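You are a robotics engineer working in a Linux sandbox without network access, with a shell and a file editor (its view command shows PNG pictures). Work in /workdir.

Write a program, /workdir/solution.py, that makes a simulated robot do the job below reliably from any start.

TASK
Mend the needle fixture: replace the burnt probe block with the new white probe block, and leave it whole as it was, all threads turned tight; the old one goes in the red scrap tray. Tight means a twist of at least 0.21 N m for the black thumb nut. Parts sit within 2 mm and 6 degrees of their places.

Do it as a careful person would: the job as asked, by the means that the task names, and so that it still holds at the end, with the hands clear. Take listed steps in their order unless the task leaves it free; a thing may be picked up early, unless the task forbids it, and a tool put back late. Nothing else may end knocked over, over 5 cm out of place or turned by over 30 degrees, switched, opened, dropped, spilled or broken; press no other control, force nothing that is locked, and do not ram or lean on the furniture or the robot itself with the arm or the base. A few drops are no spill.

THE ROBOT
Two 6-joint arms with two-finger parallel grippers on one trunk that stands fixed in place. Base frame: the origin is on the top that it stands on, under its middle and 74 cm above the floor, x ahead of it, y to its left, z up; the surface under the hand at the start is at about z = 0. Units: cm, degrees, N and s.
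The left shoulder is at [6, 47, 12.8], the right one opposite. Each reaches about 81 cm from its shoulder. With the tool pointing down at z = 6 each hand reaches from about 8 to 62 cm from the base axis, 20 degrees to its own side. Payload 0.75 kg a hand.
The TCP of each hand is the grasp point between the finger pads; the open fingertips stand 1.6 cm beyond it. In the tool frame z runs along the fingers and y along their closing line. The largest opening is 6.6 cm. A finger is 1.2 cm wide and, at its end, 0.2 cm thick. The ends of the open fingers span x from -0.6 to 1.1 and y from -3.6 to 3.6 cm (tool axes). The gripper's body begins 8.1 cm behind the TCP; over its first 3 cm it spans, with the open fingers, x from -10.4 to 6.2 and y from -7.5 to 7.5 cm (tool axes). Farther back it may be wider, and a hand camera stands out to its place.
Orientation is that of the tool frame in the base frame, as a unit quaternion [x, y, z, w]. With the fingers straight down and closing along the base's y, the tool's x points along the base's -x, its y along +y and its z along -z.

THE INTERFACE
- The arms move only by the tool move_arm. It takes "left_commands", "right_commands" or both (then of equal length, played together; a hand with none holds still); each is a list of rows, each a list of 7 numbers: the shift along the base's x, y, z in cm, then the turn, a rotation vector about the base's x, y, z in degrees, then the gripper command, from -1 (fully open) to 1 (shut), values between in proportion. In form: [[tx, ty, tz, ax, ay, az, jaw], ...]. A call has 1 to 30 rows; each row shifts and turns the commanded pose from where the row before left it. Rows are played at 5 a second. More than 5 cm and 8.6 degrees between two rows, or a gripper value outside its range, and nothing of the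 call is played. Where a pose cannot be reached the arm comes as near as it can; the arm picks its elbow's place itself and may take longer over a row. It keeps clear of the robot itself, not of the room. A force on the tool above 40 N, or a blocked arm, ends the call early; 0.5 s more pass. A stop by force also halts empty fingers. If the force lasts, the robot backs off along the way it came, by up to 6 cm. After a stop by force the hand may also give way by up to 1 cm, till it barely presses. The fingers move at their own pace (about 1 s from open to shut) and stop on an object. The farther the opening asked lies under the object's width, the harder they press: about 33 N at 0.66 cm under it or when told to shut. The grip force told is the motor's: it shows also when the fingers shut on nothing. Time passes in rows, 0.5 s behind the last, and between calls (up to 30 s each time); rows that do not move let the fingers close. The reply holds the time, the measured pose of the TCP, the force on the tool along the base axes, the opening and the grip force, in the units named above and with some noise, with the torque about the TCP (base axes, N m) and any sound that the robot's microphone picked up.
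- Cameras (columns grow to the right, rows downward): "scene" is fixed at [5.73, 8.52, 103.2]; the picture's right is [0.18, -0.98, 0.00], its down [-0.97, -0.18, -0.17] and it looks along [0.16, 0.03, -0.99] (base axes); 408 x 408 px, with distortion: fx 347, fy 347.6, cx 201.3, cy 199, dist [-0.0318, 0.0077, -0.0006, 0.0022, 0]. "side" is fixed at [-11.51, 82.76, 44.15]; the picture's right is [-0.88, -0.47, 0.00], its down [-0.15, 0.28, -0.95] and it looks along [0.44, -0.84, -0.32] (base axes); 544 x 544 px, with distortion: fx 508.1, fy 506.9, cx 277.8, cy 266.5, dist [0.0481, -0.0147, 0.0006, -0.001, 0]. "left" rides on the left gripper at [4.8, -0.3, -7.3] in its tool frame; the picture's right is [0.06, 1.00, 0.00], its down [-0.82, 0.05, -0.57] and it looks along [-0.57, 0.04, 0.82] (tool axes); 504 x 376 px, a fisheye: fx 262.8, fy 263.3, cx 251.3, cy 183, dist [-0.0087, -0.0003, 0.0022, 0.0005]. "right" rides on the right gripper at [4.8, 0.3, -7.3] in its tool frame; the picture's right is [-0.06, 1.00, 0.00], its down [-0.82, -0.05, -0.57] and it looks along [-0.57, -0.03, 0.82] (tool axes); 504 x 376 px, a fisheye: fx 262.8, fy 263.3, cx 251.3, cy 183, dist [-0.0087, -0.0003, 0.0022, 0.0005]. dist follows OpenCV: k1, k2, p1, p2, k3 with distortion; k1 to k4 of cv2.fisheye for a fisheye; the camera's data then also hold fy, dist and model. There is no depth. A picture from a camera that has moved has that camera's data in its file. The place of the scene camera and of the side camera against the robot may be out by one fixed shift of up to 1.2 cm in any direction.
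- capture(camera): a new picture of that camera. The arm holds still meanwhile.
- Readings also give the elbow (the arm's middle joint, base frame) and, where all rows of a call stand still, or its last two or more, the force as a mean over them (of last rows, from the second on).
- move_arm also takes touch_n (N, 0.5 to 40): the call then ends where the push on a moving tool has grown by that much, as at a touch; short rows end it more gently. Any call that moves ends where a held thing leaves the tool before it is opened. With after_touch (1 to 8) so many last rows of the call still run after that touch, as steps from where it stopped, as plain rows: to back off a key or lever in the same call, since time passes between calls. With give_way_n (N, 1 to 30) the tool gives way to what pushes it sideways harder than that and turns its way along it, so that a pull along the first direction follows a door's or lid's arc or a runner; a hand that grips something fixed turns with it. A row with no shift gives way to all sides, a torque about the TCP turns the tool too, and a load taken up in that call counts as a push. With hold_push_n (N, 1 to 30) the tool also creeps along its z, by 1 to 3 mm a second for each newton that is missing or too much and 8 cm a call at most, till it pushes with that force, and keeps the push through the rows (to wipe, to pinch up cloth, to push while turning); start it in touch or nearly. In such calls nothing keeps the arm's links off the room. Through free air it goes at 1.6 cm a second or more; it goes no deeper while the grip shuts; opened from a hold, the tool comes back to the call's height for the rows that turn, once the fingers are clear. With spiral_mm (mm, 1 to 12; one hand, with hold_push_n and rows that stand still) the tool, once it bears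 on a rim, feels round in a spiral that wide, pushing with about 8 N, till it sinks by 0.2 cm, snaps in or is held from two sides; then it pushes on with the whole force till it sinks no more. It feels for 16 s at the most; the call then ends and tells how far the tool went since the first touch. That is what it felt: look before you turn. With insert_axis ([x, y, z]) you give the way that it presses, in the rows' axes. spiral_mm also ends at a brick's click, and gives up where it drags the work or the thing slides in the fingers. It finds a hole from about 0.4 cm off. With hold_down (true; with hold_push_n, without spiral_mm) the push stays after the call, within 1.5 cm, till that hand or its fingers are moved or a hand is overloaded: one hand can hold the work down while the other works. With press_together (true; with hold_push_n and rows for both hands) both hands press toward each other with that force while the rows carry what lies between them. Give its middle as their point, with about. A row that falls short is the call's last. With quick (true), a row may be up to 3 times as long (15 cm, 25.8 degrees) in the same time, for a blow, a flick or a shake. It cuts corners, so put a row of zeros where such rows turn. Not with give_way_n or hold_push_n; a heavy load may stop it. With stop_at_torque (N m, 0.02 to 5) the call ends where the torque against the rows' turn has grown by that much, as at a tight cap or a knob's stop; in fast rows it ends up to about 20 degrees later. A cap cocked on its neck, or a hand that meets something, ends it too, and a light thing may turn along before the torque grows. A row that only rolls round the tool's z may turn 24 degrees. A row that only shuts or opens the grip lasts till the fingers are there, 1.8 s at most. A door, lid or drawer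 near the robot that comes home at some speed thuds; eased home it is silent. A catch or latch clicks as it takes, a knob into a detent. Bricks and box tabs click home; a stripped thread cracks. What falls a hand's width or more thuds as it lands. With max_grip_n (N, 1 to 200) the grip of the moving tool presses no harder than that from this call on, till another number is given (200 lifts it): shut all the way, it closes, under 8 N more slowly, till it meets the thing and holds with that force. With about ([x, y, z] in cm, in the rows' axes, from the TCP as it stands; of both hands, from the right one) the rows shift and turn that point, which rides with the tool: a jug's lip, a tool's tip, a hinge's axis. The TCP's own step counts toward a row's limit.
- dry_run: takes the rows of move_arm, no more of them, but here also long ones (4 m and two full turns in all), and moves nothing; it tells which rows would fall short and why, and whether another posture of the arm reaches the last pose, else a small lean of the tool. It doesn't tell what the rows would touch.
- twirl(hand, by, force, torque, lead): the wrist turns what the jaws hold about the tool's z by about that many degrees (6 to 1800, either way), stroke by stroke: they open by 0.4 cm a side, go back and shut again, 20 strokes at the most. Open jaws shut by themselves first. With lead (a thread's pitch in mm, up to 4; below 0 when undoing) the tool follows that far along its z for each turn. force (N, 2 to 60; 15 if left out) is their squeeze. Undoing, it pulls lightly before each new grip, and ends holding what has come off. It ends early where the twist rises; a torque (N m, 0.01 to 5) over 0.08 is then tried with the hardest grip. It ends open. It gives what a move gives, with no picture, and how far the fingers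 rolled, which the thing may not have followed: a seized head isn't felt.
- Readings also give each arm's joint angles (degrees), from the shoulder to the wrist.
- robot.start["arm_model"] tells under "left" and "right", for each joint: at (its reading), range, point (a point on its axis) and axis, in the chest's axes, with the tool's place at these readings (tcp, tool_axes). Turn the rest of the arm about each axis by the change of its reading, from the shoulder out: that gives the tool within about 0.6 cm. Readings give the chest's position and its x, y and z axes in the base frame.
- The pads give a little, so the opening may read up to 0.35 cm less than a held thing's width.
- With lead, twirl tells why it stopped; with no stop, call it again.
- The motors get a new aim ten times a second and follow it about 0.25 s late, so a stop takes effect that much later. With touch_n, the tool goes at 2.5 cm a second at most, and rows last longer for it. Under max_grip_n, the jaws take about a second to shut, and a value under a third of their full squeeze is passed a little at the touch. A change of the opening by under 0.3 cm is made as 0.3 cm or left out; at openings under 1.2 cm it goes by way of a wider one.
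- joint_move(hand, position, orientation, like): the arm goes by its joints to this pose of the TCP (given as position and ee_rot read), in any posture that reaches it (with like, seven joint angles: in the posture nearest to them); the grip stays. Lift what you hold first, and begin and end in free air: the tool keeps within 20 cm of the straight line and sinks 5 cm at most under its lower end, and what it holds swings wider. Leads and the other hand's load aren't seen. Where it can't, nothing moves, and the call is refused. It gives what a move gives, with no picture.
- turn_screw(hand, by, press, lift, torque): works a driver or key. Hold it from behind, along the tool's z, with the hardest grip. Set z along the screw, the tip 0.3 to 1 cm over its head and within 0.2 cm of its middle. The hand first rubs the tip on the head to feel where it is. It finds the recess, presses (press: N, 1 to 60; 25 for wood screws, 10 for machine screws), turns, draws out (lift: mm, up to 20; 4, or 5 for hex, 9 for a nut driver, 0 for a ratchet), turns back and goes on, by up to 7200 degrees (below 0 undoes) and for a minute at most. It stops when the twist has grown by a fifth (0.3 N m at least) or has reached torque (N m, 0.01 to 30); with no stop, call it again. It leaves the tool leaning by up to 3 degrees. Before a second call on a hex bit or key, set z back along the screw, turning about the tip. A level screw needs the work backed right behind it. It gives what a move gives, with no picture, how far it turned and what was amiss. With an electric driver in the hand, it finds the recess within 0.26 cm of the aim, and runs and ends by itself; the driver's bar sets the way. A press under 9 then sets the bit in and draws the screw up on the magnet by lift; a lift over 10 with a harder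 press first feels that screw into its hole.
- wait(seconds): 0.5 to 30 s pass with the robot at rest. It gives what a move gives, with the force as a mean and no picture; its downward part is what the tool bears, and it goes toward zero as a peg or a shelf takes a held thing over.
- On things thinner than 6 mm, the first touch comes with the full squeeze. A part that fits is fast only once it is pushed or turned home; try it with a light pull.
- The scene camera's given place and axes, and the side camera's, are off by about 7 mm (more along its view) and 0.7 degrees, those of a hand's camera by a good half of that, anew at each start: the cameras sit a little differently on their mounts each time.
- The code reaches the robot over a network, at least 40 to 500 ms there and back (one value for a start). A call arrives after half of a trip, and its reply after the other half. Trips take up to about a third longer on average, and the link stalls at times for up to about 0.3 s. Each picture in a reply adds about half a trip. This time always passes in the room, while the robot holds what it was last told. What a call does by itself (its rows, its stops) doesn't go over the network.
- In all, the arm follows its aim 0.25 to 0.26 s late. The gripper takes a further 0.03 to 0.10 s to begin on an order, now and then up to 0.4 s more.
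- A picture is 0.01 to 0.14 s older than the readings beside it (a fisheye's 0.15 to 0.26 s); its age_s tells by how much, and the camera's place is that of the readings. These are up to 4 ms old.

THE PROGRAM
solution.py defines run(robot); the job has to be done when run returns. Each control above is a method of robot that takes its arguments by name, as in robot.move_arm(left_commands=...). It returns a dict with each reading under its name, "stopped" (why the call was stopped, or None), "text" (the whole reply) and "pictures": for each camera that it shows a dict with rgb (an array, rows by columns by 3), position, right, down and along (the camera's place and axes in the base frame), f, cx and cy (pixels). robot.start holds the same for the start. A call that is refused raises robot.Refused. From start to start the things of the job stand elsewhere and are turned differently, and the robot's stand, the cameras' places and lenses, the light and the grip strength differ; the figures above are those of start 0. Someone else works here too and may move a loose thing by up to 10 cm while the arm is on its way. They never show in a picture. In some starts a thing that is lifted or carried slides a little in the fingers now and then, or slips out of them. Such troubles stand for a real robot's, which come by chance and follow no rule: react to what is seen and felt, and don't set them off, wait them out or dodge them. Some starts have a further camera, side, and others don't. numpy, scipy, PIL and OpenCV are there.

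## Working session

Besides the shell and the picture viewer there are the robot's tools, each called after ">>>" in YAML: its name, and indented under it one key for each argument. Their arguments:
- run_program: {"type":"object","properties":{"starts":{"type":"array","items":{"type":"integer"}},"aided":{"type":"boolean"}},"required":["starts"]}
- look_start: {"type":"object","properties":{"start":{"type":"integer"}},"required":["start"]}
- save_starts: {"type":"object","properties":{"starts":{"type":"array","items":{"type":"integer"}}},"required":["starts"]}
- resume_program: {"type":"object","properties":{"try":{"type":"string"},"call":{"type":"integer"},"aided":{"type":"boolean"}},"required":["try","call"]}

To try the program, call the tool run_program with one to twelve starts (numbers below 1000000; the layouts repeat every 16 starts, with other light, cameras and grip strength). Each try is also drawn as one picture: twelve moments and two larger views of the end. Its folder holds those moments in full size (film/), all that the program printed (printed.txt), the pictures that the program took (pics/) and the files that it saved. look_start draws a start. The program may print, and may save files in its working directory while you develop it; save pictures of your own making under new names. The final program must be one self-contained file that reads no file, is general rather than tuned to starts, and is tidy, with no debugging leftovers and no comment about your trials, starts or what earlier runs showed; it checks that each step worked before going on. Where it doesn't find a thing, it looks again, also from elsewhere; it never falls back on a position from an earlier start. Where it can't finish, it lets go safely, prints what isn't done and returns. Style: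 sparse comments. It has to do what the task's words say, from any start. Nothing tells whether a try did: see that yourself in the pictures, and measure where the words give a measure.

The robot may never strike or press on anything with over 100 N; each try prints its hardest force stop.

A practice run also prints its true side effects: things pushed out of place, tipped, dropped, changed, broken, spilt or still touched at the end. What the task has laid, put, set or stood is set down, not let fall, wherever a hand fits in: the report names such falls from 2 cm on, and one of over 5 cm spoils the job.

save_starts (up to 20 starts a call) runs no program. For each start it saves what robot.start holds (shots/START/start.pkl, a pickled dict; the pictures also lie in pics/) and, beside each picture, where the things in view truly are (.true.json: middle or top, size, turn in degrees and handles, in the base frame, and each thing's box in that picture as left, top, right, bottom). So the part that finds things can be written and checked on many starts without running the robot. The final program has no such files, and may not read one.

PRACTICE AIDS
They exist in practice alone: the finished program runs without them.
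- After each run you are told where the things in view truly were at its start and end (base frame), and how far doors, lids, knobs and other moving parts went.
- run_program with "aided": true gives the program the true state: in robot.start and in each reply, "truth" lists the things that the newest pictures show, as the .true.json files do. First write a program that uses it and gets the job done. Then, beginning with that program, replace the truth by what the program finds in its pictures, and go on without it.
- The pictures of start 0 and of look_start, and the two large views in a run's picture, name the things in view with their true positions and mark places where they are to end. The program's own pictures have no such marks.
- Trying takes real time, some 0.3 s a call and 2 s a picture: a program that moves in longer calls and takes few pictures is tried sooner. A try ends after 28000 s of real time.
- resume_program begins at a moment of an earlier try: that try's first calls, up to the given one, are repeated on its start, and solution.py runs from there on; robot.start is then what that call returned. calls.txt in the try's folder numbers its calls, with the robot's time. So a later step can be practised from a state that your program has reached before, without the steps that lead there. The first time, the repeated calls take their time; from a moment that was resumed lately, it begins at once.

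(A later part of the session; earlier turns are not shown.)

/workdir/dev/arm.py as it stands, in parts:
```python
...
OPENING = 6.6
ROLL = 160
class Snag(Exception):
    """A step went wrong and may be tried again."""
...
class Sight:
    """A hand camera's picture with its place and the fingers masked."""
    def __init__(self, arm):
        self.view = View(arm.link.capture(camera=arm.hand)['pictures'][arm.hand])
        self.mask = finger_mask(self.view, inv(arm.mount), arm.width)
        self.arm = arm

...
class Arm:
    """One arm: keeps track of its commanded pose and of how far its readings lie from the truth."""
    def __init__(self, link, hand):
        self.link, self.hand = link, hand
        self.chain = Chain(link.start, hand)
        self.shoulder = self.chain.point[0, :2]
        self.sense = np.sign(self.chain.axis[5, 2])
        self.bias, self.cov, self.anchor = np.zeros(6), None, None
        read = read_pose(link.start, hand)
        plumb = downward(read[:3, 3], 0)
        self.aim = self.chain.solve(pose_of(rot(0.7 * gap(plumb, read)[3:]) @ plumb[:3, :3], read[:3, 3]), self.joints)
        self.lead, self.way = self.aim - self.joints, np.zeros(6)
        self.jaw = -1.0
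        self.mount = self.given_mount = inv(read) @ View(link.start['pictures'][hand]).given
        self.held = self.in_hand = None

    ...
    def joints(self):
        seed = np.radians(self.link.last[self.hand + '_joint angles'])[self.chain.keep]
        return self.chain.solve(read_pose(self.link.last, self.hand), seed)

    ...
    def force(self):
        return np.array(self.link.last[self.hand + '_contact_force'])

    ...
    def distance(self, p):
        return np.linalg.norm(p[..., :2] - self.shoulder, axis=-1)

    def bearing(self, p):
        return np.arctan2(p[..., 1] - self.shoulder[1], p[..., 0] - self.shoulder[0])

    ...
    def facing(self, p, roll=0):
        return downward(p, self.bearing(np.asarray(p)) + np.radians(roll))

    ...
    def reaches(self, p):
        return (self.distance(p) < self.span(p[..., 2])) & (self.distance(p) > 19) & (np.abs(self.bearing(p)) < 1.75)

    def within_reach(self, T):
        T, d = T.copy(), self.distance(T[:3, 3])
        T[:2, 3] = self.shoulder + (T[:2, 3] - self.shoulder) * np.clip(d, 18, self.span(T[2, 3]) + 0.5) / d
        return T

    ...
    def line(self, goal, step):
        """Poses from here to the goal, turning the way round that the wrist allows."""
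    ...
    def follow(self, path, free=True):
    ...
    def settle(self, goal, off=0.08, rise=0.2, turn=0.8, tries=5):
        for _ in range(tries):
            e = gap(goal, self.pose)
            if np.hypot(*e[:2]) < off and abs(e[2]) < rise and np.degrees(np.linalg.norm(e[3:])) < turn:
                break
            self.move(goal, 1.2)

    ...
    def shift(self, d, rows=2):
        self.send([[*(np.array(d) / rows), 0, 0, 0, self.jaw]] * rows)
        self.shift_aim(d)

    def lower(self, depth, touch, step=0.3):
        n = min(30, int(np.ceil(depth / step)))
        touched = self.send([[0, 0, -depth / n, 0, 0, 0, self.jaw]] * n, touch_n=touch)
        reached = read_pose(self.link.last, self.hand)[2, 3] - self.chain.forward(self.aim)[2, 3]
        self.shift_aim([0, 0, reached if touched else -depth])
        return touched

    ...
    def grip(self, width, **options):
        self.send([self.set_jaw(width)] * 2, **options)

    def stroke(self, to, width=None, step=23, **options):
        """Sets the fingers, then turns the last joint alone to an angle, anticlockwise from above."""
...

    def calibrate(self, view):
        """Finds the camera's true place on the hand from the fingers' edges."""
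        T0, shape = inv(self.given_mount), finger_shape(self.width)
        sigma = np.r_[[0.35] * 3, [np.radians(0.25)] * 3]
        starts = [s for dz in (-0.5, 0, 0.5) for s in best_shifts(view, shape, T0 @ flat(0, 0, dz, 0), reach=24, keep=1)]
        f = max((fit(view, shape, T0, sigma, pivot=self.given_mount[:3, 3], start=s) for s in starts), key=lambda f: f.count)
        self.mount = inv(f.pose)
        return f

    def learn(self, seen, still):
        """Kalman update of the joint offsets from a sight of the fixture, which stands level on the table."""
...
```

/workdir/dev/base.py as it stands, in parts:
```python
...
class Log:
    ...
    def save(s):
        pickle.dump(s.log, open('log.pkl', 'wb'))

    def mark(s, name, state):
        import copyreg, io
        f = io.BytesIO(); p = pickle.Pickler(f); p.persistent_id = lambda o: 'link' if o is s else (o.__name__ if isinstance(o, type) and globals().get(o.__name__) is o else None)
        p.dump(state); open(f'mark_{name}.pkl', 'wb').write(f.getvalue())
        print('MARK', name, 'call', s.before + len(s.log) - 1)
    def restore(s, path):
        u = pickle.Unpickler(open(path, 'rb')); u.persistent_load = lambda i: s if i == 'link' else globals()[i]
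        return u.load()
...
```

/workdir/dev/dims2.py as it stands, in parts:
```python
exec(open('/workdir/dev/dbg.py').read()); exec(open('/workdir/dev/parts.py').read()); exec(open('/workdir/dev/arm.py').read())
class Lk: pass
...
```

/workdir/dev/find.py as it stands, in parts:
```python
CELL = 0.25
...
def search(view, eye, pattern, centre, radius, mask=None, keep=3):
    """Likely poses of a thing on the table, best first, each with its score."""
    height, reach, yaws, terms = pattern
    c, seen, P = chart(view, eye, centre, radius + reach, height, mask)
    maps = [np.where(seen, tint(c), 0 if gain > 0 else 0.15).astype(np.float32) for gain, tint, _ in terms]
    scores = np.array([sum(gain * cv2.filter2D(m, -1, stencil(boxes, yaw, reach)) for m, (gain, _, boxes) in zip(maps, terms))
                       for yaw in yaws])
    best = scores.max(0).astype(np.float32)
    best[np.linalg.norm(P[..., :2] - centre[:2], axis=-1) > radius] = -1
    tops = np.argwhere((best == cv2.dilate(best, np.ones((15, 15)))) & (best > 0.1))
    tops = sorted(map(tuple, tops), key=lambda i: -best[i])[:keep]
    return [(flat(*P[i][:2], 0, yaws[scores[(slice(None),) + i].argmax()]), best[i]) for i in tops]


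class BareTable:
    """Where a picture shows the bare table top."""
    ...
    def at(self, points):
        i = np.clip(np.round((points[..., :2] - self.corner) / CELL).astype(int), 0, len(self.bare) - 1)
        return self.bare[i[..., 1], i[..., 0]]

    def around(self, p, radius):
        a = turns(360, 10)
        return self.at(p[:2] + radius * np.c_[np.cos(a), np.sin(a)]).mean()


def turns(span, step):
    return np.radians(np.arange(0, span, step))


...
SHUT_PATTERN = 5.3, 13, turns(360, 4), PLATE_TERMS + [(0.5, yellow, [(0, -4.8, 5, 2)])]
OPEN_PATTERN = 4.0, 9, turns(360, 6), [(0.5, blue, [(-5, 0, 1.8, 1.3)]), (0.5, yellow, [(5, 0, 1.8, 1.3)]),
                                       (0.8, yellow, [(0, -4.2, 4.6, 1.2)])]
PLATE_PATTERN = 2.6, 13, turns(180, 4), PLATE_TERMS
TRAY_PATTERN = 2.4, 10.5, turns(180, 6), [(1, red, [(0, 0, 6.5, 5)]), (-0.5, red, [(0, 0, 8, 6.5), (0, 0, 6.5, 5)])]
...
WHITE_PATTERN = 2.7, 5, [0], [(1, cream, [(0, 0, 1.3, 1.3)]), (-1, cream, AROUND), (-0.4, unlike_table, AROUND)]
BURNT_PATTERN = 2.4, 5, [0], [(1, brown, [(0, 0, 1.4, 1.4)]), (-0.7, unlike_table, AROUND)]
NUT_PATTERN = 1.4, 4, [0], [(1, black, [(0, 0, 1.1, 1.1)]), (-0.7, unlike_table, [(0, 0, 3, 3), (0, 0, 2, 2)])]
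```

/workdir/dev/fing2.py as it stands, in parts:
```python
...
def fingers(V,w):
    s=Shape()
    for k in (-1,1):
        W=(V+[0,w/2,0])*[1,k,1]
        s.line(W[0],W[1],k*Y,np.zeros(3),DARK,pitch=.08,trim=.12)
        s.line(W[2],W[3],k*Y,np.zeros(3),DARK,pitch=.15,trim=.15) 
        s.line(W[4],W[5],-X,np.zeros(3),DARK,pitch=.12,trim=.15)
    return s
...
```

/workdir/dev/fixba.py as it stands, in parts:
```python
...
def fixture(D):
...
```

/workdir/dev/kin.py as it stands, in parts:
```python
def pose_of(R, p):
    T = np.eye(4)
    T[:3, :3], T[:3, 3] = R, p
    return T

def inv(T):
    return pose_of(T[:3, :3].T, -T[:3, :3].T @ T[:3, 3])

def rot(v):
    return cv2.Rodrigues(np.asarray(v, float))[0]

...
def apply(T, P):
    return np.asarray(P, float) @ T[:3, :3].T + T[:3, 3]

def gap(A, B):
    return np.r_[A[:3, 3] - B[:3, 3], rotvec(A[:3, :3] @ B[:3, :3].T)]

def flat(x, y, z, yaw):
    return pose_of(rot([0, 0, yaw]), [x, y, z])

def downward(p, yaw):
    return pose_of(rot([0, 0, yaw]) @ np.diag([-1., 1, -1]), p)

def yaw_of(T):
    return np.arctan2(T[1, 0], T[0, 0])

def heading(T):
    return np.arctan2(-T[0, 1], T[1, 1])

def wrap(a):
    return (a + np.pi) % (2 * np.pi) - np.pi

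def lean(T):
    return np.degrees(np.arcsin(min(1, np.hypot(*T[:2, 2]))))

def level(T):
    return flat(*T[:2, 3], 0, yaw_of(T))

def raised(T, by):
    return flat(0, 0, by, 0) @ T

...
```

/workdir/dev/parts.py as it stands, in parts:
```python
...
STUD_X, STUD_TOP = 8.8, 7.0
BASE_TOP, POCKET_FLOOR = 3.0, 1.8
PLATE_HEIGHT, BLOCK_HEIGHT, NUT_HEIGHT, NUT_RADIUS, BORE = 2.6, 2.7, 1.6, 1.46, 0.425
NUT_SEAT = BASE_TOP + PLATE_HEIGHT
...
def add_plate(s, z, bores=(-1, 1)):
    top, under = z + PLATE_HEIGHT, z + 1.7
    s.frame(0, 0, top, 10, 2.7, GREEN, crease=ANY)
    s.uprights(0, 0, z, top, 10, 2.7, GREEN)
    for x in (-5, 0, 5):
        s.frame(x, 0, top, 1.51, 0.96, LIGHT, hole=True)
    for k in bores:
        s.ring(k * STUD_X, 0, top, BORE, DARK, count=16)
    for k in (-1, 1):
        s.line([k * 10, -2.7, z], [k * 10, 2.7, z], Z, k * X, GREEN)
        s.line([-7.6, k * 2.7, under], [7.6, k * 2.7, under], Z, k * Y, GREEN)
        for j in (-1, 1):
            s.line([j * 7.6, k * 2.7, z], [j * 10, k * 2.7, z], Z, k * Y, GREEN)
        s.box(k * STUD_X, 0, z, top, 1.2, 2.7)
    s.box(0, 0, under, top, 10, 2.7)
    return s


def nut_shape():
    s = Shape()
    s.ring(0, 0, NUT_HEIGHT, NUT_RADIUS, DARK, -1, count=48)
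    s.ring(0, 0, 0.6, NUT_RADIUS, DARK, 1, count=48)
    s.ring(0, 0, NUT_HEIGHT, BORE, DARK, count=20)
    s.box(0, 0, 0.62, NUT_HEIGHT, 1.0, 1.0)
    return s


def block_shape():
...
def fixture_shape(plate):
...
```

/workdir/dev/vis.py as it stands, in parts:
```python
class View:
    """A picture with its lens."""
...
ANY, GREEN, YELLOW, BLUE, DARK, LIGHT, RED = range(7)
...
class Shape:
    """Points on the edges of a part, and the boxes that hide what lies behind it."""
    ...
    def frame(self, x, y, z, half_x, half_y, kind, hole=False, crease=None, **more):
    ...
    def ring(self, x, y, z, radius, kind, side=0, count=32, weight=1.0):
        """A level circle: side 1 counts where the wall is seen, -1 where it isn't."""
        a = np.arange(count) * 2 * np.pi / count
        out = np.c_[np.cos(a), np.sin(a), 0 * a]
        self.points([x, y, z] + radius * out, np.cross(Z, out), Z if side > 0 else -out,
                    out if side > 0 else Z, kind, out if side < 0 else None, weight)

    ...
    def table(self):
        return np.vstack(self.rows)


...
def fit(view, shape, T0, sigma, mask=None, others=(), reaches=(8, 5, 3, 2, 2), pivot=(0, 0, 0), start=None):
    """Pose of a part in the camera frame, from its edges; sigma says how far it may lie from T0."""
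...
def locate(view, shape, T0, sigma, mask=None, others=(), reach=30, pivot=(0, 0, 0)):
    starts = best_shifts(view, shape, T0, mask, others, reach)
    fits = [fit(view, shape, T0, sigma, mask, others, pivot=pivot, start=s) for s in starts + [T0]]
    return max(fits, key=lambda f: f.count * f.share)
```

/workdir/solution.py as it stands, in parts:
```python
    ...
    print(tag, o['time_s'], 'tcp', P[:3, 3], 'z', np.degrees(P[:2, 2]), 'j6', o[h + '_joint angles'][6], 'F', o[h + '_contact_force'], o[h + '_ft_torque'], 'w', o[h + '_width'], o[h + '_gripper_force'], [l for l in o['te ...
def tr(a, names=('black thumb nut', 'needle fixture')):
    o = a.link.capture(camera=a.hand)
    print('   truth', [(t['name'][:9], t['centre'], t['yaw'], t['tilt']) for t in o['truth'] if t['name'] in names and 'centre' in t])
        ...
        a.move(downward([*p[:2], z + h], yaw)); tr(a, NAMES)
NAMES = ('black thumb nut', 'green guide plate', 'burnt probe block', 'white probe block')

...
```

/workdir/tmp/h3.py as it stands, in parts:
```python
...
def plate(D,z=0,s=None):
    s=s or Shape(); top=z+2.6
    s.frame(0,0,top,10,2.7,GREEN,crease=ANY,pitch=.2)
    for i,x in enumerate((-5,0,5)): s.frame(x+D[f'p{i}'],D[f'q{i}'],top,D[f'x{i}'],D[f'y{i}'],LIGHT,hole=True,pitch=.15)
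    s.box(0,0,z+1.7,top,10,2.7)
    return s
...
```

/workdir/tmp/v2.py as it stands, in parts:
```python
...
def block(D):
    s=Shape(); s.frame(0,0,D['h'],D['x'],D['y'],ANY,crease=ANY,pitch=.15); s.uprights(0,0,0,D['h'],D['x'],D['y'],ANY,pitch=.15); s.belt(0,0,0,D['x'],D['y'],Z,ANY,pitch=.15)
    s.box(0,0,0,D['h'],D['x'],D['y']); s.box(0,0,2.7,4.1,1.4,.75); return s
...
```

```bash
cd /workdir/dev; python3 - <<'E'
p=open('parts.py').read()
p=p.replace("1.51, 0.96, LIGHT","1.54, 0.99, LIGHT").replace("2.6, 2.7, 1.6, 1.46, 0.425","2.6, 2.7, 1.5, 1.46, 0.425").replace("s.ring(0, 0, 0.6, NUT_RADIUS","s.ring(0, 0, 0.54, NUT_RADIUS").replace("s.box(0, 0, 0.62, NUT_HEIGHT, 1.0, 1.0)","s.box(0, 0, 0.55, NUT_HEIGHT, 1.0, 1.0)")
open('parts.py','w').write(p)
s=open('find.py').read()
s=s.replace("np.where(seen, tint(c), 0 if gain > 0 else 0.15)","np.where(seen, tint(c), 0.2)").replace("(best > 0.1))","(best > 0.25))")
open('find.py','w').write(s)
E
cat > job.py <<'E'
PITCH, TRAVEL = 0.125, 0.75
TIGHT = 0.33
MAST_BERTH = 16


class Stuck(Exception):
    """The job can't be finished."""


class Part:
    """A loose part. It is 'seated' in the fixture, 'held', on the 'table', 'lost' or 'scrapped'."""

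    def __init__(self, name, shape, pattern, seat, size, hold, width, state):
        self.name, self.shape, self.pattern, self.seat = name, shape, pattern, seat
        self.size, self.hold, self.width, self.state = np.array(size), hold, width, state
        self.round = size[0] == size[1]
        self.gape = min(OPENING, width + 1.5)
        self.pose, self.turn = None, 0.0

    def outline(self):
        n = int(self.size[0]) + 1
        return np.array([[x, y, 0] for x in np.linspace(-1, 1, n) * self.size[0] for y in (-self.size[1], self.size[1])])


def hand_points(width):
    """Points on the outside of the fingers and the gripper's body, in the tool frame."""
    w = width / 2
    side = np.array([[0.9, w + 0.3, 1.6], [-0.5, w + 0.3, 1.6], [1.3, w + 1.2, -0.6], [-1.1, w + 1.2, -0.6], [1.8, w + 2.3, -2.5],
                     [-1.8, w + 2.3, -2.5], [2.4, w + 4.2, -4], [-2.4, w + 4.2, -4]]
                    + [[x, 7.5, -8.1] for x in (-10.4, -6, -2, 2, 6.2)] + [[x, y, -8.1] for x in (-10.4, 7.5) for y in (0, 3.7)])
    return np.vstack([side, side * [1, -1, 1]])


def outside(P, box):
    """How far points lie beside and above an upright box."""
    pose, half_x, half_y, height = box
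    Q = apply(inv(pose), P)
    return np.linalg.norm(np.maximum(np.abs(Q[..., :2]) - [half_x, half_y], 0), axis=-1), P[..., 2] - height


def room(P, boxes):
    """Least distance between the boxes and each set of points."""
    gaps = (outside(P, box) for box in boxes)
    return np.min([np.hypot(beside, np.maximum(above, 0)).min(-1) for beside, above in gaps], axis=0)


def placed(points, spots, yaw):
    return spots[:, None] + points @ rot([0, 0, yaw]).T


class Job:
    def __init__(self, link):
        self.link = link
        self.arms = [Arm(link, hand) for hand in ('left', 'right')]
        self.arm = None
        pocket = flat(0, 0, POCKET_FLOOR, 0)
        self.nuts = [Part('thumb nut', nut_shape(), NUT_PATTERN, flat(end * STUD_X, 0, NUT_SEAT, 0), (1.5, 1.5, 1.6), 2.1, 2.87, 'seated')
                     for end in (-1, 1)]
        self.plate = Part('guide plate', add_plate(Shape(), 0), PLATE_PATTERN, flat(0, 0, BASE_TOP, 0), (10, 2.7, 2.6), 3.3, 5.35, 'seated')
        self.old = Part('burnt block', block_shape(), BURNT_PATTERN, pocket, (1.8, 1.3, 4.1), 3.3, 2.5, 'seated')
        self.new = Part('white block', block_shape(), WHITE_PATTERN, pocket, (1.8, 1.3, 4.1), 3.3, 2.5, 'lost')
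        self.parts = self.nuts + [self.plate, self.old, self.new]
        self.shapes = {shut: fixture_shape(shut) for shut in (True, False)}
        self.fixture = self.tray = self.table = None
        self.scene_shift = np.zeros(3)
        self.undisturbed = set()

    # Moving about

    def obstacles(self, but=None):
        boxes = [(np.eye(4), 4.5, 4.5, 9), (np.eye(4), 2.5, 2.5, 100)]
        if self.fixture is not None:
            boxes += [(level(self.fixture), 11, 5.2, 3.3), (level(self.fixture), 10.3, 2.7, 8)]
        if self.tray is not None and but != 'tray':
            boxes.append((self.tray, 6.5, 5, 4.5 if self.old.state == 'scrapped' else 2.8))
        return boxes + [(level(p.pose), *p.size) for p in self.parts if p.state == 'table' and p is not but]

    def clear_height(self, T):
        """The least height at which the hand and its load pass over everything at this place."""
        arm = self.arm
        points = hand_points(arm.width)
        if arm.held:
            points = np.vstack([points, apply(arm.in_hand, arm.held.outline())])
        P = apply(T, points)
        rises = [1.8 - P[:, 2].min()]
        for box in self.obstacles()[2:]:
            beside, above = outside(P, box)
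            rises += list(1.0 - above[beside < 2])
        return T[2, 3] + max(rises)

    def travel(self, goal):
        """Goes to a pose over the things on the table and round the camera mast."""
        arm = self.arm
        goal, here = arm.within_reach(goal), arm.pose

        def outward(T):
            T = T.copy()
            T[:2, 3] *= max(1, MAST_BERTH / np.linalg.norm(T[:2, 3]))
            return T

        path = [here] + arm.line(goal, 2.5)
        if np.linalg.norm(gap(goal, here) * [1, 1, 0, 0, 0, 15]) > 5:
            path = [here] + [outward(T) for T in path] + [goal]
        need = np.array([max(T[2, 3], self.clear_height(T)) for T in path])
        xy = np.array([T[:2, 3] for T in path])
        heights = (need - 1.5 * np.linalg.norm(xy[:, None] - xy, axis=2)).max(1)
        path = [here] + [raised(T, z - T[2, 3]) for T, z in zip(path, heights)] + [goal]
        fine = []
        for A, B in zip(path, path[1:]):
            d = gap(B, A)
            n = int(np.ceil(np.linalg.norm(d * [1, 1, 1.5, 19, 19, 19]) / 3.6 - 0.02))
            fine += [pose_of(B[:3, :3], B[:3, 3] - d[:3] * k / n) for k in range(n - 1, -1, -1)]
        if fine:
            arm.follow(fine)

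    def park(self):
        side = np.sign(self.arm.shoulder[1])
        self.travel(self.arm.facing([28, side * 43, 17]))
        self.arm = None

    def use(self, arm):
        if self.arm not in (None, arm):
            self.park()
        self.arm = arm
        return arm

    def nearest(self, T):
        return min(self.arms, key=lambda arm: arm.distance(T[:3, 3]))

    # Looking

    def scene(self):
        view = View(self.link.capture(camera='scene')['pictures']['scene'])
        return view, flat(*self.scene_shift, 0) @ view.given

    def scene_search(self, view, eye, part):
        found = search(view, eye, part.pattern, np.array([22, 0]), 42, keep=8)
        bare = BareTable(view, eye)
        found = [(T, score + 0.5 * bare.around(T[:3, 3], 4.5)) for T, score in found
                 if not self.taken(T, part) and (part is self.plate or bare.around(T[:3, 3], 4.5) > 0.3)]
        return [T for T, _ in sorted(found, key=lambda f: -f[1])]

    def taken(self, T, part):
        """Whether something else is known to stand at this place."""
        return any(outside(T[:3, 3], box)[0] == 0 for box in self.obstacles(part))

    def survey(self):
        for arm in self.arms:
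            f = arm.calibrate(View(self.link.start['pictures'][arm.hand]))
            note('calibrate', f.count, f.share)
            self.use(arm)
        self.park()
        view, eye = self.scene()
        fixtures, trays = (search(view, eye, pattern, np.array([25, 0]), 40) for pattern in (SHUT_PATTERN, TRAY_PATTERN))
        if not fixtures or not trays:
            raise Snag('the fixture or the tray is not in sight')
        self.fixture, self.tray = fixtures[0][0], trays[0][0]
        from_above = self.fixture
        for arm in sorted(self.arms, key=lambda arm: -arm.distance(self.fixture[:3, 3])):
            self.use(arm)
            self.study_fixture()
        self.scene_shift = np.r_[self.fixture[:2, 3] - from_above[:2, 3], 0]
        move = flat(*self.scene_shift, 0)
        self.tray, self.table = move @ self.tray, BareTable(view, move @ eye)
        for T in self.scene_search(view, move @ eye, self.new)[:1]:
            self.new.pose, self.new.state = T, 'table'
        note('survey', self.fixture, self.tray, self.new.pose, self.scene_shift)

    def study_fixture(self):
        """Looks at the fixture from a few places, which also shows how the arm's readings are off."""
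        arm, seen = self.arm, 0
        for back, z, roll in ((3, 16, 0), (10, 12, 25), (6, 19, -30), (0, 14, 70)):
            p = self.fixture[:3, 3]
            way = arm.bearing(p)
            self.travel(arm.facing([p[0] - back * np.cos(way), p[1] - back * np.sin(way), z], roll))
            seen += self.see_fixture(Sight(arm))
            if seen == 2:
                return
        if not seen:
            self.refind_fixture()

    def refind_fixture(self):
        arm = self.arm
        self.park()
        found = search(*self.scene(), SHUT_PATTERN if self.plate.state == 'seated' else OPEN_PATTERN, self.fixture[:2, 3], 20)
        if found:
            self.fixture = found[0][0]
        self.use(arm)
        raise Snag('the fixture was not where it was expected')

    def occluders(self, sight):
        arm = sight.arm
        return [(arm.held.shape, inv(arm.mount) @ arm.in_hand)] if arm.held else []

    def see_fixture(self, sight):
        arm, shut = sight.arm, self.plate.state == 'seated'
        known = arm.cov is not None
        sigma = [0.7, 0.7, 0.4, 0.02, 0.02, 0.05] if known else [2, 2, 2, 0.08, 0.08, 0.1]

        def guesses():
            if known:
                yield self.fixture
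            for T, _ in search(sight.view, sight.eye, SHUT_PATTERN if shut else OPEN_PATTERN, self.fixture[:2, 3], 13, sight.mask, 2):
                yield T

        for guess in guesses():
            f = locate(sight.view, self.shapes[shut], inv(sight.eye) @ guess, sigma, sight.mask, self.occluders(sight), 16 if known else 30)
            if f.share > 0.65 and f.count > 60:
                moved = np.abs(gap(sight.eye @ f.pose, self.fixture)[[0, 1, 5]] * [1, 1, 20]).max() > 2
                e = arm.learn(f.pose, arm.hand in self.undisturbed and not moved)
                self.undisturbed.add(arm.hand)
                self.fixture = sight.eye @ f.pose
                note('see', f.count, f.share, dg(e), self.fixture, f.spread[:3])
                return True
            note('SEE FAILED', f.count, f.share)
        return False

    def look_at_fixture(self):
        sight = Sight(self.arm)
        if self.arm.held:
            self.see_held(sight)
        if not self.see_fixture(sight):
            raise Snag('the fixture is not in sight')
        return sight

    def see_held(self, sight):
        """Measures how the load sits in the fingers."""
        arm, part = sight.arm, sight.arm.held
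        if abs(arm.width - part.width) > 0.45:
            raise Snag(f'the {part.name} is not in the fingers')
        guess = inv(arm.mount) @ arm.in_hand
        sigma = [0.4, 0.4, 0.4, 0.03, 0.03, 0.01] if part.round else [0.4, 0.15, 0.4, 0.01, 0.06, 0.01]
        f = locate(sight.view, part.shape, guess, sigma, sight.mask, reach=16, pivot=(0, 0, part.hold - 1))
        note('held', f.count, f.share, dg(gap(inv(arm.mount @ f.pose), downward([0, 0, part.hold], part.turn))))
        if f.share < 0.6:
            raise Snag(f'the {part.name} has shifted in the fingers')
        arm.in_hand = arm.mount @ f.pose

    def see_seated(self, sight, part, rises):
        """How far above its seat a part sits on the fixture, or None where it isn't seen there."""
        seat = inv(sight.eye) @ self.fixture @ part.seat
        others = [(self.shapes[False], inv(sight.eye) @ self.fixture)] if part in (self.old, self.new) else []
        fits = [fit(sight.view, part.shape, seat, [0.06, 0.06, 1.5, 0.01, 0.01, 0.01], sight.mask, reaches=(5, 3, 2, 2),
                    start=seat @ flat(0, 0, z, 0)) for z in rises]
        f = max(fits, key=lambda f: f.count * f.share)
        note('seated', f.count, f.share, (inv(seat) @ f.pose)[:3, 3])
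        return (inv(seat) @ f.pose)[2, 3] if f.share > 0.6 and f.count > 20 else None

    def see_loose(self, sight, part):
        """Looks for a part on the table round where it was last known, and updates its pose."""
        view, eye = sight.view, sight.eye
        found = search(view, eye, part.pattern, part.pose[:2, 3], 14, sight.mask, 4)
        found.sort(key=lambda c: 0.01 * np.linalg.norm(c[0][:2, 3] - part.pose[:2, 3]) - c[1])
        for T, score in found:
            if self.taken(T, part):
                continue
            if part is self.plate:
                yaws = [yaw_of(part.pose) + wrap(2 * (yaw_of(T) - yaw_of(part.pose))) / 2]
            else:
                yaws = [0] if part.round else yaw_of(part.pose) + turns(180, 22.5)
            sigma = [1.5, 1.5, 0.4, 0.025, 0.025, 0.01 if part.round else 0.3]
            fits = []
            for yaw in yaws:
                fits.append(locate(view, part.shape, inv(eye) @ flat(*T[:2, 3], 0, yaw), sigma, sight.mask, reach=16))
                if fits[-1].share > 0.9:
                    break
            f = max(fits, key=lambda f: f.share * f.count)
            note('loose', part.name, score, f.count, f.share, eye @ f.pose)
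            if f.share > 0.7 and f.count > 30:
                P = eye @ f.pose
                part.pose, part.state = flat(*P[:3, 3], yaw_of(P)), 'table'
                return True
        return False

    def find(self, part):
        """Looks for a part from ever farther away."""
        arm = self.arm
        if part.pose is not None:
            p = part.pose[:2, 3]
            for z, roll in ((15, 0), (18, 120), (18, -120)):
                self.travel(arm.facing([*p, z], roll))
                if self.see_loose(Sight(arm), part):
                    return
        self.park()
        part.state = 'lost'
        for T in self.scene_search(*self.scene(), part)[:3]:
            part.pose = T
            arm = self.use(self.nearest(T))
            self.travel(arm.facing([*T[:2, 3], 14]))
            if self.see_loose(Sight(arm), part):
                return
        raise Snag(f'the {part.name} is not to be seen')

    def see_tray(self):
        sight = Sight(self.arm)
        self.see_held(sight)
        found = search(sight.view, sight.eye, TRAY_PATTERN, self.tray[:2, 3], 13, sight.mask, 1)
        note('tray', *(found[0] if found else ()))
        if found:
            self.tray = found[0][0]
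        return bool(found)

    # Taking up and setting down

    def free_spot(self, part, arms):
        """A pose on the bare table for the part, where these arms have room to grip it."""
        here = self.arm.pose @ self.arm.in_hand
        spots = np.array([[x, y, 0] for x in np.arange(4, 40, 1.0) for y in np.arange(-38, 38, 1.0)])
        spots = spots[np.all([arm.reaches(spots + 12 * Z) & (arm.distance(spots) > 24) for arm in arms], 0)]
        boxes, best = self.obstacles(), (np.inf, None)
        cost = 0.1 * np.linalg.norm(spots[:, :2] - here[:2, 3], axis=1) + np.maximum(spots[:, 0] - self.fixture[0, 3] + 3, 0)
        cost += np.maximum(MAST_BERTH - np.linalg.norm(spots, axis=1), 0)
        if len(arms) == 1:
            cost += 10 * np.all([arm.distance(spots) < 60 for arm in self.arms], 0)
        hand = apply(downward([0, 0, part.hold], part.turn), hand_points(part.gape + 0.6))
        for turn in np.radians(np.arange(-90, 91, 15)):
            yaw = yaw_of(here) + turn
            foot = placed(part.outline(), spots, yaw)
            wide = placed(part.outline() * (1 + 2.5 / part.size) * [1, 1, 0], spots, yaw)
            space = np.minimum(room(foot, boxes), room(placed(hand, spots, yaw), boxes) + 0.5)
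            roll = np.abs(wrap(yaw + part.turn - self.arm.bearing(spots)))
            total = cost + abs(turn) + 3 * np.maximum(4.5 - space, 0) ** 2 + 25 * (1 - self.table.at(wide).mean(1))
            total[(space < 1) | (roll > 2.4)] = np.inf
            if total.min() < best[0]:
                best = total.min(), flat(*spots[total.argmin()], yaw)
        if best[1] is None:
            raise Stuck(f'there is no room on the table for the {part.name}')
        note('spot', part.name, best[0], best[1])
        return best[1]

    def grasp(self, arm, part):
        """The hand's pose and turn for taking a part off the table, or None where this arm can't."""
        if not arm.reaches(part.pose[:3, 3] + 7 * Z):
            return None
        p = part.pose[:3, 3]
        toward = -arm.shoulder @ (p[:2] - arm.shoulder) / arm.distance(p) ** 2
        if np.linalg.norm(arm.shoulder + np.clip(toward, 0, 1) * (p[:2] - arm.shoulder)) < 8:
            return None
        options = []
        for turn in heading(arm.pose) - yaw_of(part.pose) + turns(360, 30) if part.round else part.turn + turns(360, 180):
            T = part.pose @ downward([0, 0, part.hold], turn)
            space = room(apply(T, hand_points(part.gape)), self.obstacles(part))
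            cost = abs(arm.roll(T) - arm.roll(arm.pose)) + 4 * max(2 - space, 0)
            if abs(arm.roll(T)) < 2.85:
                options.append((cost + 20 * (part is self.plate and turn != part.turn), turn, T))
        return min(options, key=lambda o: o[0])[1:]

    def close_on(self, part, force=25):
        arm = self.arm
        arm.grip(0, max_grip_n=force)
        if abs(arm.width - part.width) > 0.45:
            raise Snag(f'the fingers missed the {part.name}')
        self.hold(part)

    def hold(self, part):
        self.arm.held, self.arm.in_hand, part.state = part, inv(downward([0, 0, part.hold], part.turn)), 'held'

    def pick(self, part):
        arm = self.arm
        arm.grip(min(OPENING, part.gape + 0.6))
        stages = [(12.5 - part.hold, 2.5), (part.size[2] + 2.3 - part.hold, 0.35), (0, 0.25)]
        stage, near = 0, False
        for _ in range(9):
            grasp = self.grasp(arm, part)
            if grasp is None:
                raise Snag(f'the {part.name} is out of reach')
            part.turn, goal = grasp
            rise, allowed = stages[stage]
            if not near:
                self.travel(raised(goal, rise))
            if stage:
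                arm.settle(raised(goal, rise), 0.15, 0.15 if stage == 2 else 0.4, 1.5, 3)
            if not self.see_loose(Sight(arm), part):
                part.state = 'lost'
                raise Snag(f'the {part.name} is not where it was')
            e = gap(part.pose @ downward([0, 0, part.hold], part.turn), arm.pose)
            miss = np.hypot(*e[:2]) + (0 if part.round else 2 * abs(e[5]))
            near = miss < (1.5 if stage < 2 else 0.8)
            if miss < allowed and stage == 2:
                self.close_on(part, 30)
                arm.move(raised(arm.pose, 2), 0.7)
                self.see_held(Sight(arm))
                return
            stage = stage + 1 if miss < allowed else stage if near else min(stage, 1)
        raise Snag(f'the hand did not come to rest at the {part.name}')

    def take(self, part, arm):
        """Gets a part into this hand, by way of the other one where it lies too far off."""
        if part.state == 'lost':
            self.use(self.arm or arm)
            self.find(part)
        if part.state == 'table' and self.grasp(arm, part) is None:
            self.use(next(other for other in self.arms if other is not arm))
            self.pick(part)
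        if part.state == 'held' and arm.held is not part:
            self.put(self.free_spot(part, self.arms))
        if part.state == 'table':
            self.use(arm)
            self.pick(part)

    def touch_down(self, floor):
        """Lowers the load till it bears on something; tells how far above the floor it stopped."""
        arm = self.arm
        for touch in (3, 5, 7):
            arm.lower((arm.pose @ arm.in_hand)[2, 3] - floor + 2, touch)
            above = (arm.pose @ arm.in_hand)[2, 3] - floor
            note('touch', touch, above, arm.force)
            if above < 0.4:
                break
        return above

    def let_go(self, state):
        arm, part = self.arm, self.arm.held
        part.pose, part.state = level(arm.pose @ arm.in_hand), state
        arm.held = None
        arm.grip(part.gape)
        arm.move(raised(arm.pose, part.size[2] + 3.2 - part.hold), 1.0)

    def put(self, spot):
        arm, part = self.arm, self.arm.held
        self.travel(raised(spot, 4.8 if self.cramped(spot) else 2.5) @ inv(arm.in_hand))
        self.see_held(Sight(arm))
        arm.settle(raised(spot, 1.2) @ inv(arm.in_hand), 0.4, 0.5, 1.5, 2)
        if self.touch_down(0) > 1:
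            self.table.block(spot[:2, 3], 5)
            raise Snag(f'something is in the way of the {part.name}')
        self.let_go('table')
        if not self.see_loose(Sight(arm), part):
            part.state = 'lost'

    def cramped(self, spot):
        return False

    # The steps of the job

    def over_seat(self, part, rise, roll=None):
        """Brings the hand over a part's seat and looks at the fixture."""
        arm = self.arm
        if roll is None:
            part.turn = min(turns(360, 180), key=lambda turn: abs(arm.roll(self.fixture @ downward([0, 0, 0], turn))))
        for z in (13.5, part.seat[2, 3] + part.hold + rise):
            p = apply(self.fixture, [part.seat[0, 3], 0, z])
            self.travel(downward(p, yaw_of(self.fixture) + part.turn) if roll is None else arm.facing(p, roll))
            if z == 13.5 and not self.see_fixture(Sight(arm)):
                self.study_fixture()
                raise Snag('the fixture was not in sight')
        return self.look_at_fixture()

    def centre_on(self, nut, rise):
        arm = self.arm
        goal = downward(apply(self.fixture @ nut.seat, [0, 0, nut.hold + rise]), heading(arm.pose))
        arm.settle(goal, 0.1, 0.2, 0.9, 4)
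        note('centre', dg(gap(arm.pose, goal)))

    def nut_rise(self, nut, about=None):
        rises = (0, 0.4, 0.8) if about is None else (about, about - 0.25, about + 0.25)
        return self.see_seated(self.look_at_fixture(), nut, rises)

    def turn_nut(self, nut, to, **options):
        self.undisturbed.clear()
        stopped = self.arm.stroke(to, 0, max_grip_n=25, **options)
        note('turned', stopped, self.arm.force, self.arm.twist, self.arm.width, np.degrees(self.arm.joints[5]))
        if abs(self.arm.width - nut.width) > 0.45:
            raise Snag('the fingers missed the nut')
        return stopped

    def unscrew(self, nut):
        if nut.state == 'seated':
            arm = self.use(self.nearest(self.fixture @ nut.seat))
            arm.grip(nut.gape)
            self.over_seat(nut, 2.6, -ROLL)
            rise, free = self.nut_rise(nut), 0
            for _ in range(16):
                if rise is None:
                    raise Snag('the nut is not to be seen on its stud')
                self.centre_on(nut, rise)
                if abs(arm.sense * np.degrees(arm.aim[5]) + ROLL) > 20:
                    arm.stroke(-ROLL)
                self.turn_nut(nut, ROLL)
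                free += rise > TRAVEL - 0.17
                if free >= 2:
                    break
                arm.stroke(-ROLL, nut.gape)
                rise = self.nut_rise(nut, rise + 0.1)
            else:
                raise Snag('the nut does not come undone')
            nut.turn = heading(arm.pose) - yaw_of(self.fixture)
            self.lift_out(nut, 1.8)
        self.set_aside(nut)

    def lift_out(self, part, by):
        arm = self.arm
        self.hold(part)
        self.undisturbed.clear()
        start = arm.pose
        for rise in np.arange(0.9, by + 0.1, 0.9):
            arm.move(raised(start, rise), 0.45)
            note('lift', arm.pose[2, 3] - start[2, 3], arm.force)
            if arm.force[2] < -13:
                arm.move(start, 0.45, False)
                arm.held, part.state = None, 'seated'
                raise Snag(f'the {part.name} is still fast')
        self.see_held(Sight(arm))

    def set_aside(self, part):
        if part.state == 'held':
            self.put(self.free_spot(part, [self.arm]))

    def take_out(self, part, by):
        arm = self.use(self.nearest(self.fixture))
        arm.grip(part.gape)
        self.over_seat(part, 2.2)
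        for rise in (1.2, 0):
            arm.settle(self.fixture @ part.seat @ downward([0, 0, part.hold + rise], part.turn), 0.1, 0.2, 1, 4)
            if rise:
                self.look_at_fixture()
        self.close_on(part, 30)
        self.lift_out(part, by)

    def remove_plate(self):
        if self.plate.state == 'seated':
            self.take_out(self.plate, 5.4)
        self.set_aside(self.plate)

    def tray_spot(self, arm):
        """The best pose in the tray for the burnt block from this arm, or None."""
        options = []
        for x in np.linspace(-2.7, 2.7, 5):
            for y in (-1.3, 0, 1.3):
                for turn in turns(360, 90):
                    T = self.tray @ downward([x, y, self.old.hold + 0.4], turn)
                    space = room(apply(T, hand_points(self.old.gape)), self.obstacles('tray'))
                    if arm.reaches(T[:3, 3] + 5 * Z) and abs(arm.roll(T)) < 2.6 and space > 1 and T[0, 3] + arm.side * T[1, 3] > 0:
                        options.append((np.hypot(x, 2 * y) + 0.5 * abs(arm.roll(T) - arm.roll(arm.pose)) + 2 * max(4 - space, 0), T))
        return min(options, key=lambda o: o[0])[1] if options else None

    def scrap_old(self):
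        part = self.old
        if part.state == 'seated':
            self.take_out(part, 2.7)
        first = self.arm or self.nearest(self.tray)
        arm = first if self.tray_spot(first) is not None else self.nearest(self.tray)
        self.take(part, arm)
        for z in (10.5, 7.8, 7.8, 7.8):
            goal = self.tray_spot(arm)
            if goal is None:
                raise Snag('the tray is out of reach')
            self.travel(raised(goal, z - goal[2, 3]))
            if not self.see_tray():
                self.refind_tray()
            inside = np.abs(apply(inv(self.tray), arm.pose[:3, 3])[:2]) < [3.4, 1.9]
            if z < 10 and inside.all():
                break
        else:
            raise Snag('the hand did not come to rest over the tray')
        arm.move(raised(arm.pose, -2), 1)
        if self.touch_down(0.4) > 1.2:
            raise Snag('the burnt block did not reach the floor of the tray')
        self.let_go('scrapped')

    def refind_tray(self):
        arm = self.arm
        self.park()
        found = search(*self.scene(), TRAY_PATTERN, np.array([22, 0]), 40)
        if found:
            self.tray = found[0][0]
        self.use(arm)
        raise Snag('the tray was not where it was expected')

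    def seat_goal(self, part, rise):
        """The hand's pose that holds the load this far above its seat."""
        arm = self.arm
        target = self.fixture @ part.seat @ flat(0, 0, rise, 0)
        if part.round:
            return min((target @ flat(0, 0, 0, a) @ inv(arm.in_hand) for a in [yaw_of(inv(target) @ arm.pose @ arm.in_hand)]), key=id)
        goals = [target @ flat(0, 0, 0, a) @ inv(arm.in_hand) for a in turns(360, 180)]
        if part is self.plate and abs(arm.roll(goals[0])) < 2.8:
            return goals[0]
        return min(goals, key=lambda T: abs(arm.roll(T)))

    def misfit(self, part):
        """How far the load's lower end lies beside its seat, and how far above."""
        P = inv(self.fixture @ part.seat) @ self.arm.pose @ self.arm.in_hand
        ends = np.array([[k * (0 if part.round else 0.88 * part.size[0]), 0, 0] for k in (-1, 1)])
        there = apply(P, ends * np.sign(P[0, 0]))
        return np.linalg.norm((there - ends)[:, :2], axis=1).max(), P[2, 3]

    def line_up(self, part, rise, off):
        arm = self.arm
        for _ in range(6):
            goal = self.seat_goal(part, rise)
            arm.settle(goal, 0.6 * off, 0.2, 0.45 if part is self.plate else 0.9, 3)
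            if part is self.plate:
                self.see_held(Sight(arm))
            else:
                self.look_at_fixture()
            beside, above = self.misfit(part)
            note('line up', beside, above, dg(gap(arm.pose, self.seat_goal(part, rise))))
            if beside < off and abs(above - rise) < 0.3:
                return

    def insert(self, part, entry, rest, off):
        """Lowers the load onto its seat, which it meets at the height `entry` and where it stops at `rest`."""
        arm = self.arm
        for _ in range(5):
            self.line_up(part, entry + 0.45, off)
            self.undisturbed.clear()
            for touch in (4, 7):
                arm.lower(self.misfit(part)[1] - rest + 1.5, touch, 0.2)
                beside, above = self.misfit(part)
                note('insert', touch, beside, above, arm.force)
                truth(arm)
                if above < rest + 0.25:
                    return
            arm.move(self.seat_goal(part, entry + 0.8), 0.7)
        raise Snag(f'the {part.name} does not go onto its seat')

    def fit_new(self):
        part = self.new
        arm = self.nearest(self.fixture)
        self.take(part, arm)
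        self.travel(self.seat_goal(part, 5))
        self.look_at_fixture()
        self.line_up(part, 3.2, 0.3)
        self.insert(part, BASE_TOP - POCKET_FLOOR, 0, 0.07)
        self.let_go('seated')
        self.see_seated(self.look_at_fixture(), part, (0, 0.6, 1.2))

    def fit_plate(self):
        part = self.plate
        arm = self.nearest(self.fixture)
        self.take(part, arm)
        for aside in (-7, -3.5):
            self.travel(self.fixture @ flat(0, aside, 0, 0) @ inv(self.fixture) @ self.seat_goal(part, 5.2))
            self.look_at_fixture()
        self.insert(part, STUD_TOP - BASE_TOP, 0, 0.08)
        self.let_go('seated')
        self.look_at_fixture()

    def screw_on(self, nut):
        arm = self.nearest(self.fixture @ nut.seat)
        if nut.state != 'seated':
            self.take(nut, arm)
            self.travel(arm.facing(apply(self.fixture @ nut.seat, [0, 0, nut.hold + 4]), ROLL))
            self.look_at_fixture()
            self.insert(nut, STUD_TOP - NUT_SEAT, TRAVEL, 0.08)
            arm.shift([0, 0, -0.1])
            self.turn_nut(nut, -ROLL)
            arm.held, nut.state = None, 'seated'
            truth(arm)
        rise = None
        for _ in range(12):
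            arm.stroke(ROLL, nut.gape)
            rise = self.nut_rise(nut, rise)
            if rise is None:
                raise Snag('the nut is not to be seen on its stud')
            self.centre_on(nut, rise - 0.1)
            if rise < 0.2:
                MARK(self, 'near')
                for to in np.arange(ROLL - 20, -ROLL - 1, -20):
                    self.turn_nut(nut, to, step=7)
                    if abs(arm.twist) > 0.3:
                        break
                truth(arm)
                if abs(arm.twist) > 0.3:
                    break
            elif self.turn_nut(nut, -ROLL, stop_at_torque=0.2):
                note('EARLY STOP')
            truth(arm)
        arm.grip(nut.gape)
        arm.move(raised(arm.pose, 3), 1)
        self.nut_rise(nut)

    def steps(self):
        return ([('find the parts', self.survey)] + [('undo a nut', self.unscrew, nut) for nut in self.nuts]
                + [('lift the plate off', self.remove_plate), ('scrap the burnt block', self.scrap_old),
                   ('fit the white block', self.fit_new), ('put the plate back', self.fit_plate)]
                + [('tighten a nut', self.screw_on, nut) for nut in self.nuts])
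E
cat > ex.py <<'E'
np.set_printoptions(precision=2, suppress=True, linewidth=200)
LINK = [None]
def dg(g):
    return np.r_[g[:3], np.degrees(g[3:])]
def note(*a):
    def f(x):
        if isinstance(x, np.ndarray) and x.shape == (4, 4): return str(np.r_[x[:3, 3], np.degrees(yaw_of(x)), lean(x)])
        return f'{x:.2f}' if isinstance(x, (float, np.floating)) else str(x)
    r = LINK[0]
    print(f'[{r.before + len(r.log) - 1} {r.last["time_s"]:.0f}]', *map(f, a))
def truth(a, names=('black thumb nut', 'green guide plate', 'burnt probe block', 'white probe block', 'yellow probe block')):
    if 'truth' not in a.link.start: return
    o = a.link.capture(camera=a.hand)
    print('      truth', [(t['name'][:5], t['centre'], t['yaw'], t['tilt']) for t in o.get('truth', []) if t['name'] in names and 'centre' in t])
def MARK(job, name):
    pass
E
cat > main.py <<'E'
RESUME = None
def run(robot):
    r = LINK[0] = Log(robot)
    try:
        first = 0
        if RESUME:
            job, first, r.before = r.restore('/workdir/runs/' + RESUME + '.pkl')
        else:
            job = Job(r)
        for i, (name, step, *args) in list(enumerate(job.steps()))[first:]:
            note('=====', name)
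            step(*args)
            r.mark(str(i + 1), (job, i + 1, r.before + len(r.log) - 1))
        job.park()
    finally:
        r.save()
E
sed -i 's/        self.sense = np.sign(self.chain.axis\[5, 2\])/        self.side, self.sense = np.sign(self.shoulder[1]), np.sign(self.chain.axis[5, 2])/' arm.py
sed -i 's/        side = np.sign(self.arm.shoulder\[1\])\n//' job.py
python3 - <<'E'
s=open('/workdir/dev/job.py').read()
s=s.replace("        side = np.sign(self.arm.shoulder[1])\n        self.travel(self.arm.facing([28, side * 43, 17]))","        self.travel(self.arm.facing([28, self.arm.side * 43, 17]))")
open('/workdir/dev/job.py','w').write(s)
s=open('/workdir/dev/find.py').read()
s=s.replace("    def around(self, p, radius):","    def block(self, p, radius):\n        rows, columns = np.indices(self.bare.shape) * CELL\n        self.bare &= np.hypot(self.corner[0] + columns - p[0], self.corner[1] + rows - p[1]) > radius\n\n    def around(self, p, radius):")
open('/workdir/dev/find.py','w').write(s)
E
cat > ../mk.sh <<'E'
#!/bin/bash
cd /workdir; (echo "import cv2"; cat dev/base.py dev/kin.py dev/vis.py dev/parts.py dev/find.py dev/arm.py dev/job.py dev/ex.py dev/main.py) > solution.py
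[ -n "$1" ] && sed -i "s|^RESUME = None|RESUME = '$1'|" solution.py
python3 -c "import solution" ; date
E
cd ..; ./mk.sh
```

```text
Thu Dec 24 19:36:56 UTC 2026
```

```bash
cd /workdir/dev; sed -i "s/isinstance(o, type) and/isinstance(o, (type, type(thing))) and/" base.py
python3 - <<'E'
s=open('main.py').read()
s=s.replace("""        else:
            job = Job(r)""","""            global Arm
            keep, Arm = Arm, lambda *a: None
            fresh = Job(r); Arm = keep
            for a, b in zip(job.parts, fresh.parts):
                for k, v in vars(b).items():
                    if k not in ('pose', 'turn', 'state') or not hasattr(a, k): setattr(a, k, v)
            job.shapes = fresh.shapes
            for k, v in vars(fresh).items():
                if not hasattr(job, k): setattr(job, k, v)
            r.start = dict(r.start, truth=[]) if AIDED else r.start
        else:
            job = Job(r)""").replace("RESUME = None","RESUME = None\nAIDED = True")
open('main.py','w').write(s)
E
cd ..; ./mk.sh
```

```text
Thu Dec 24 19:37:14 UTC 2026
```

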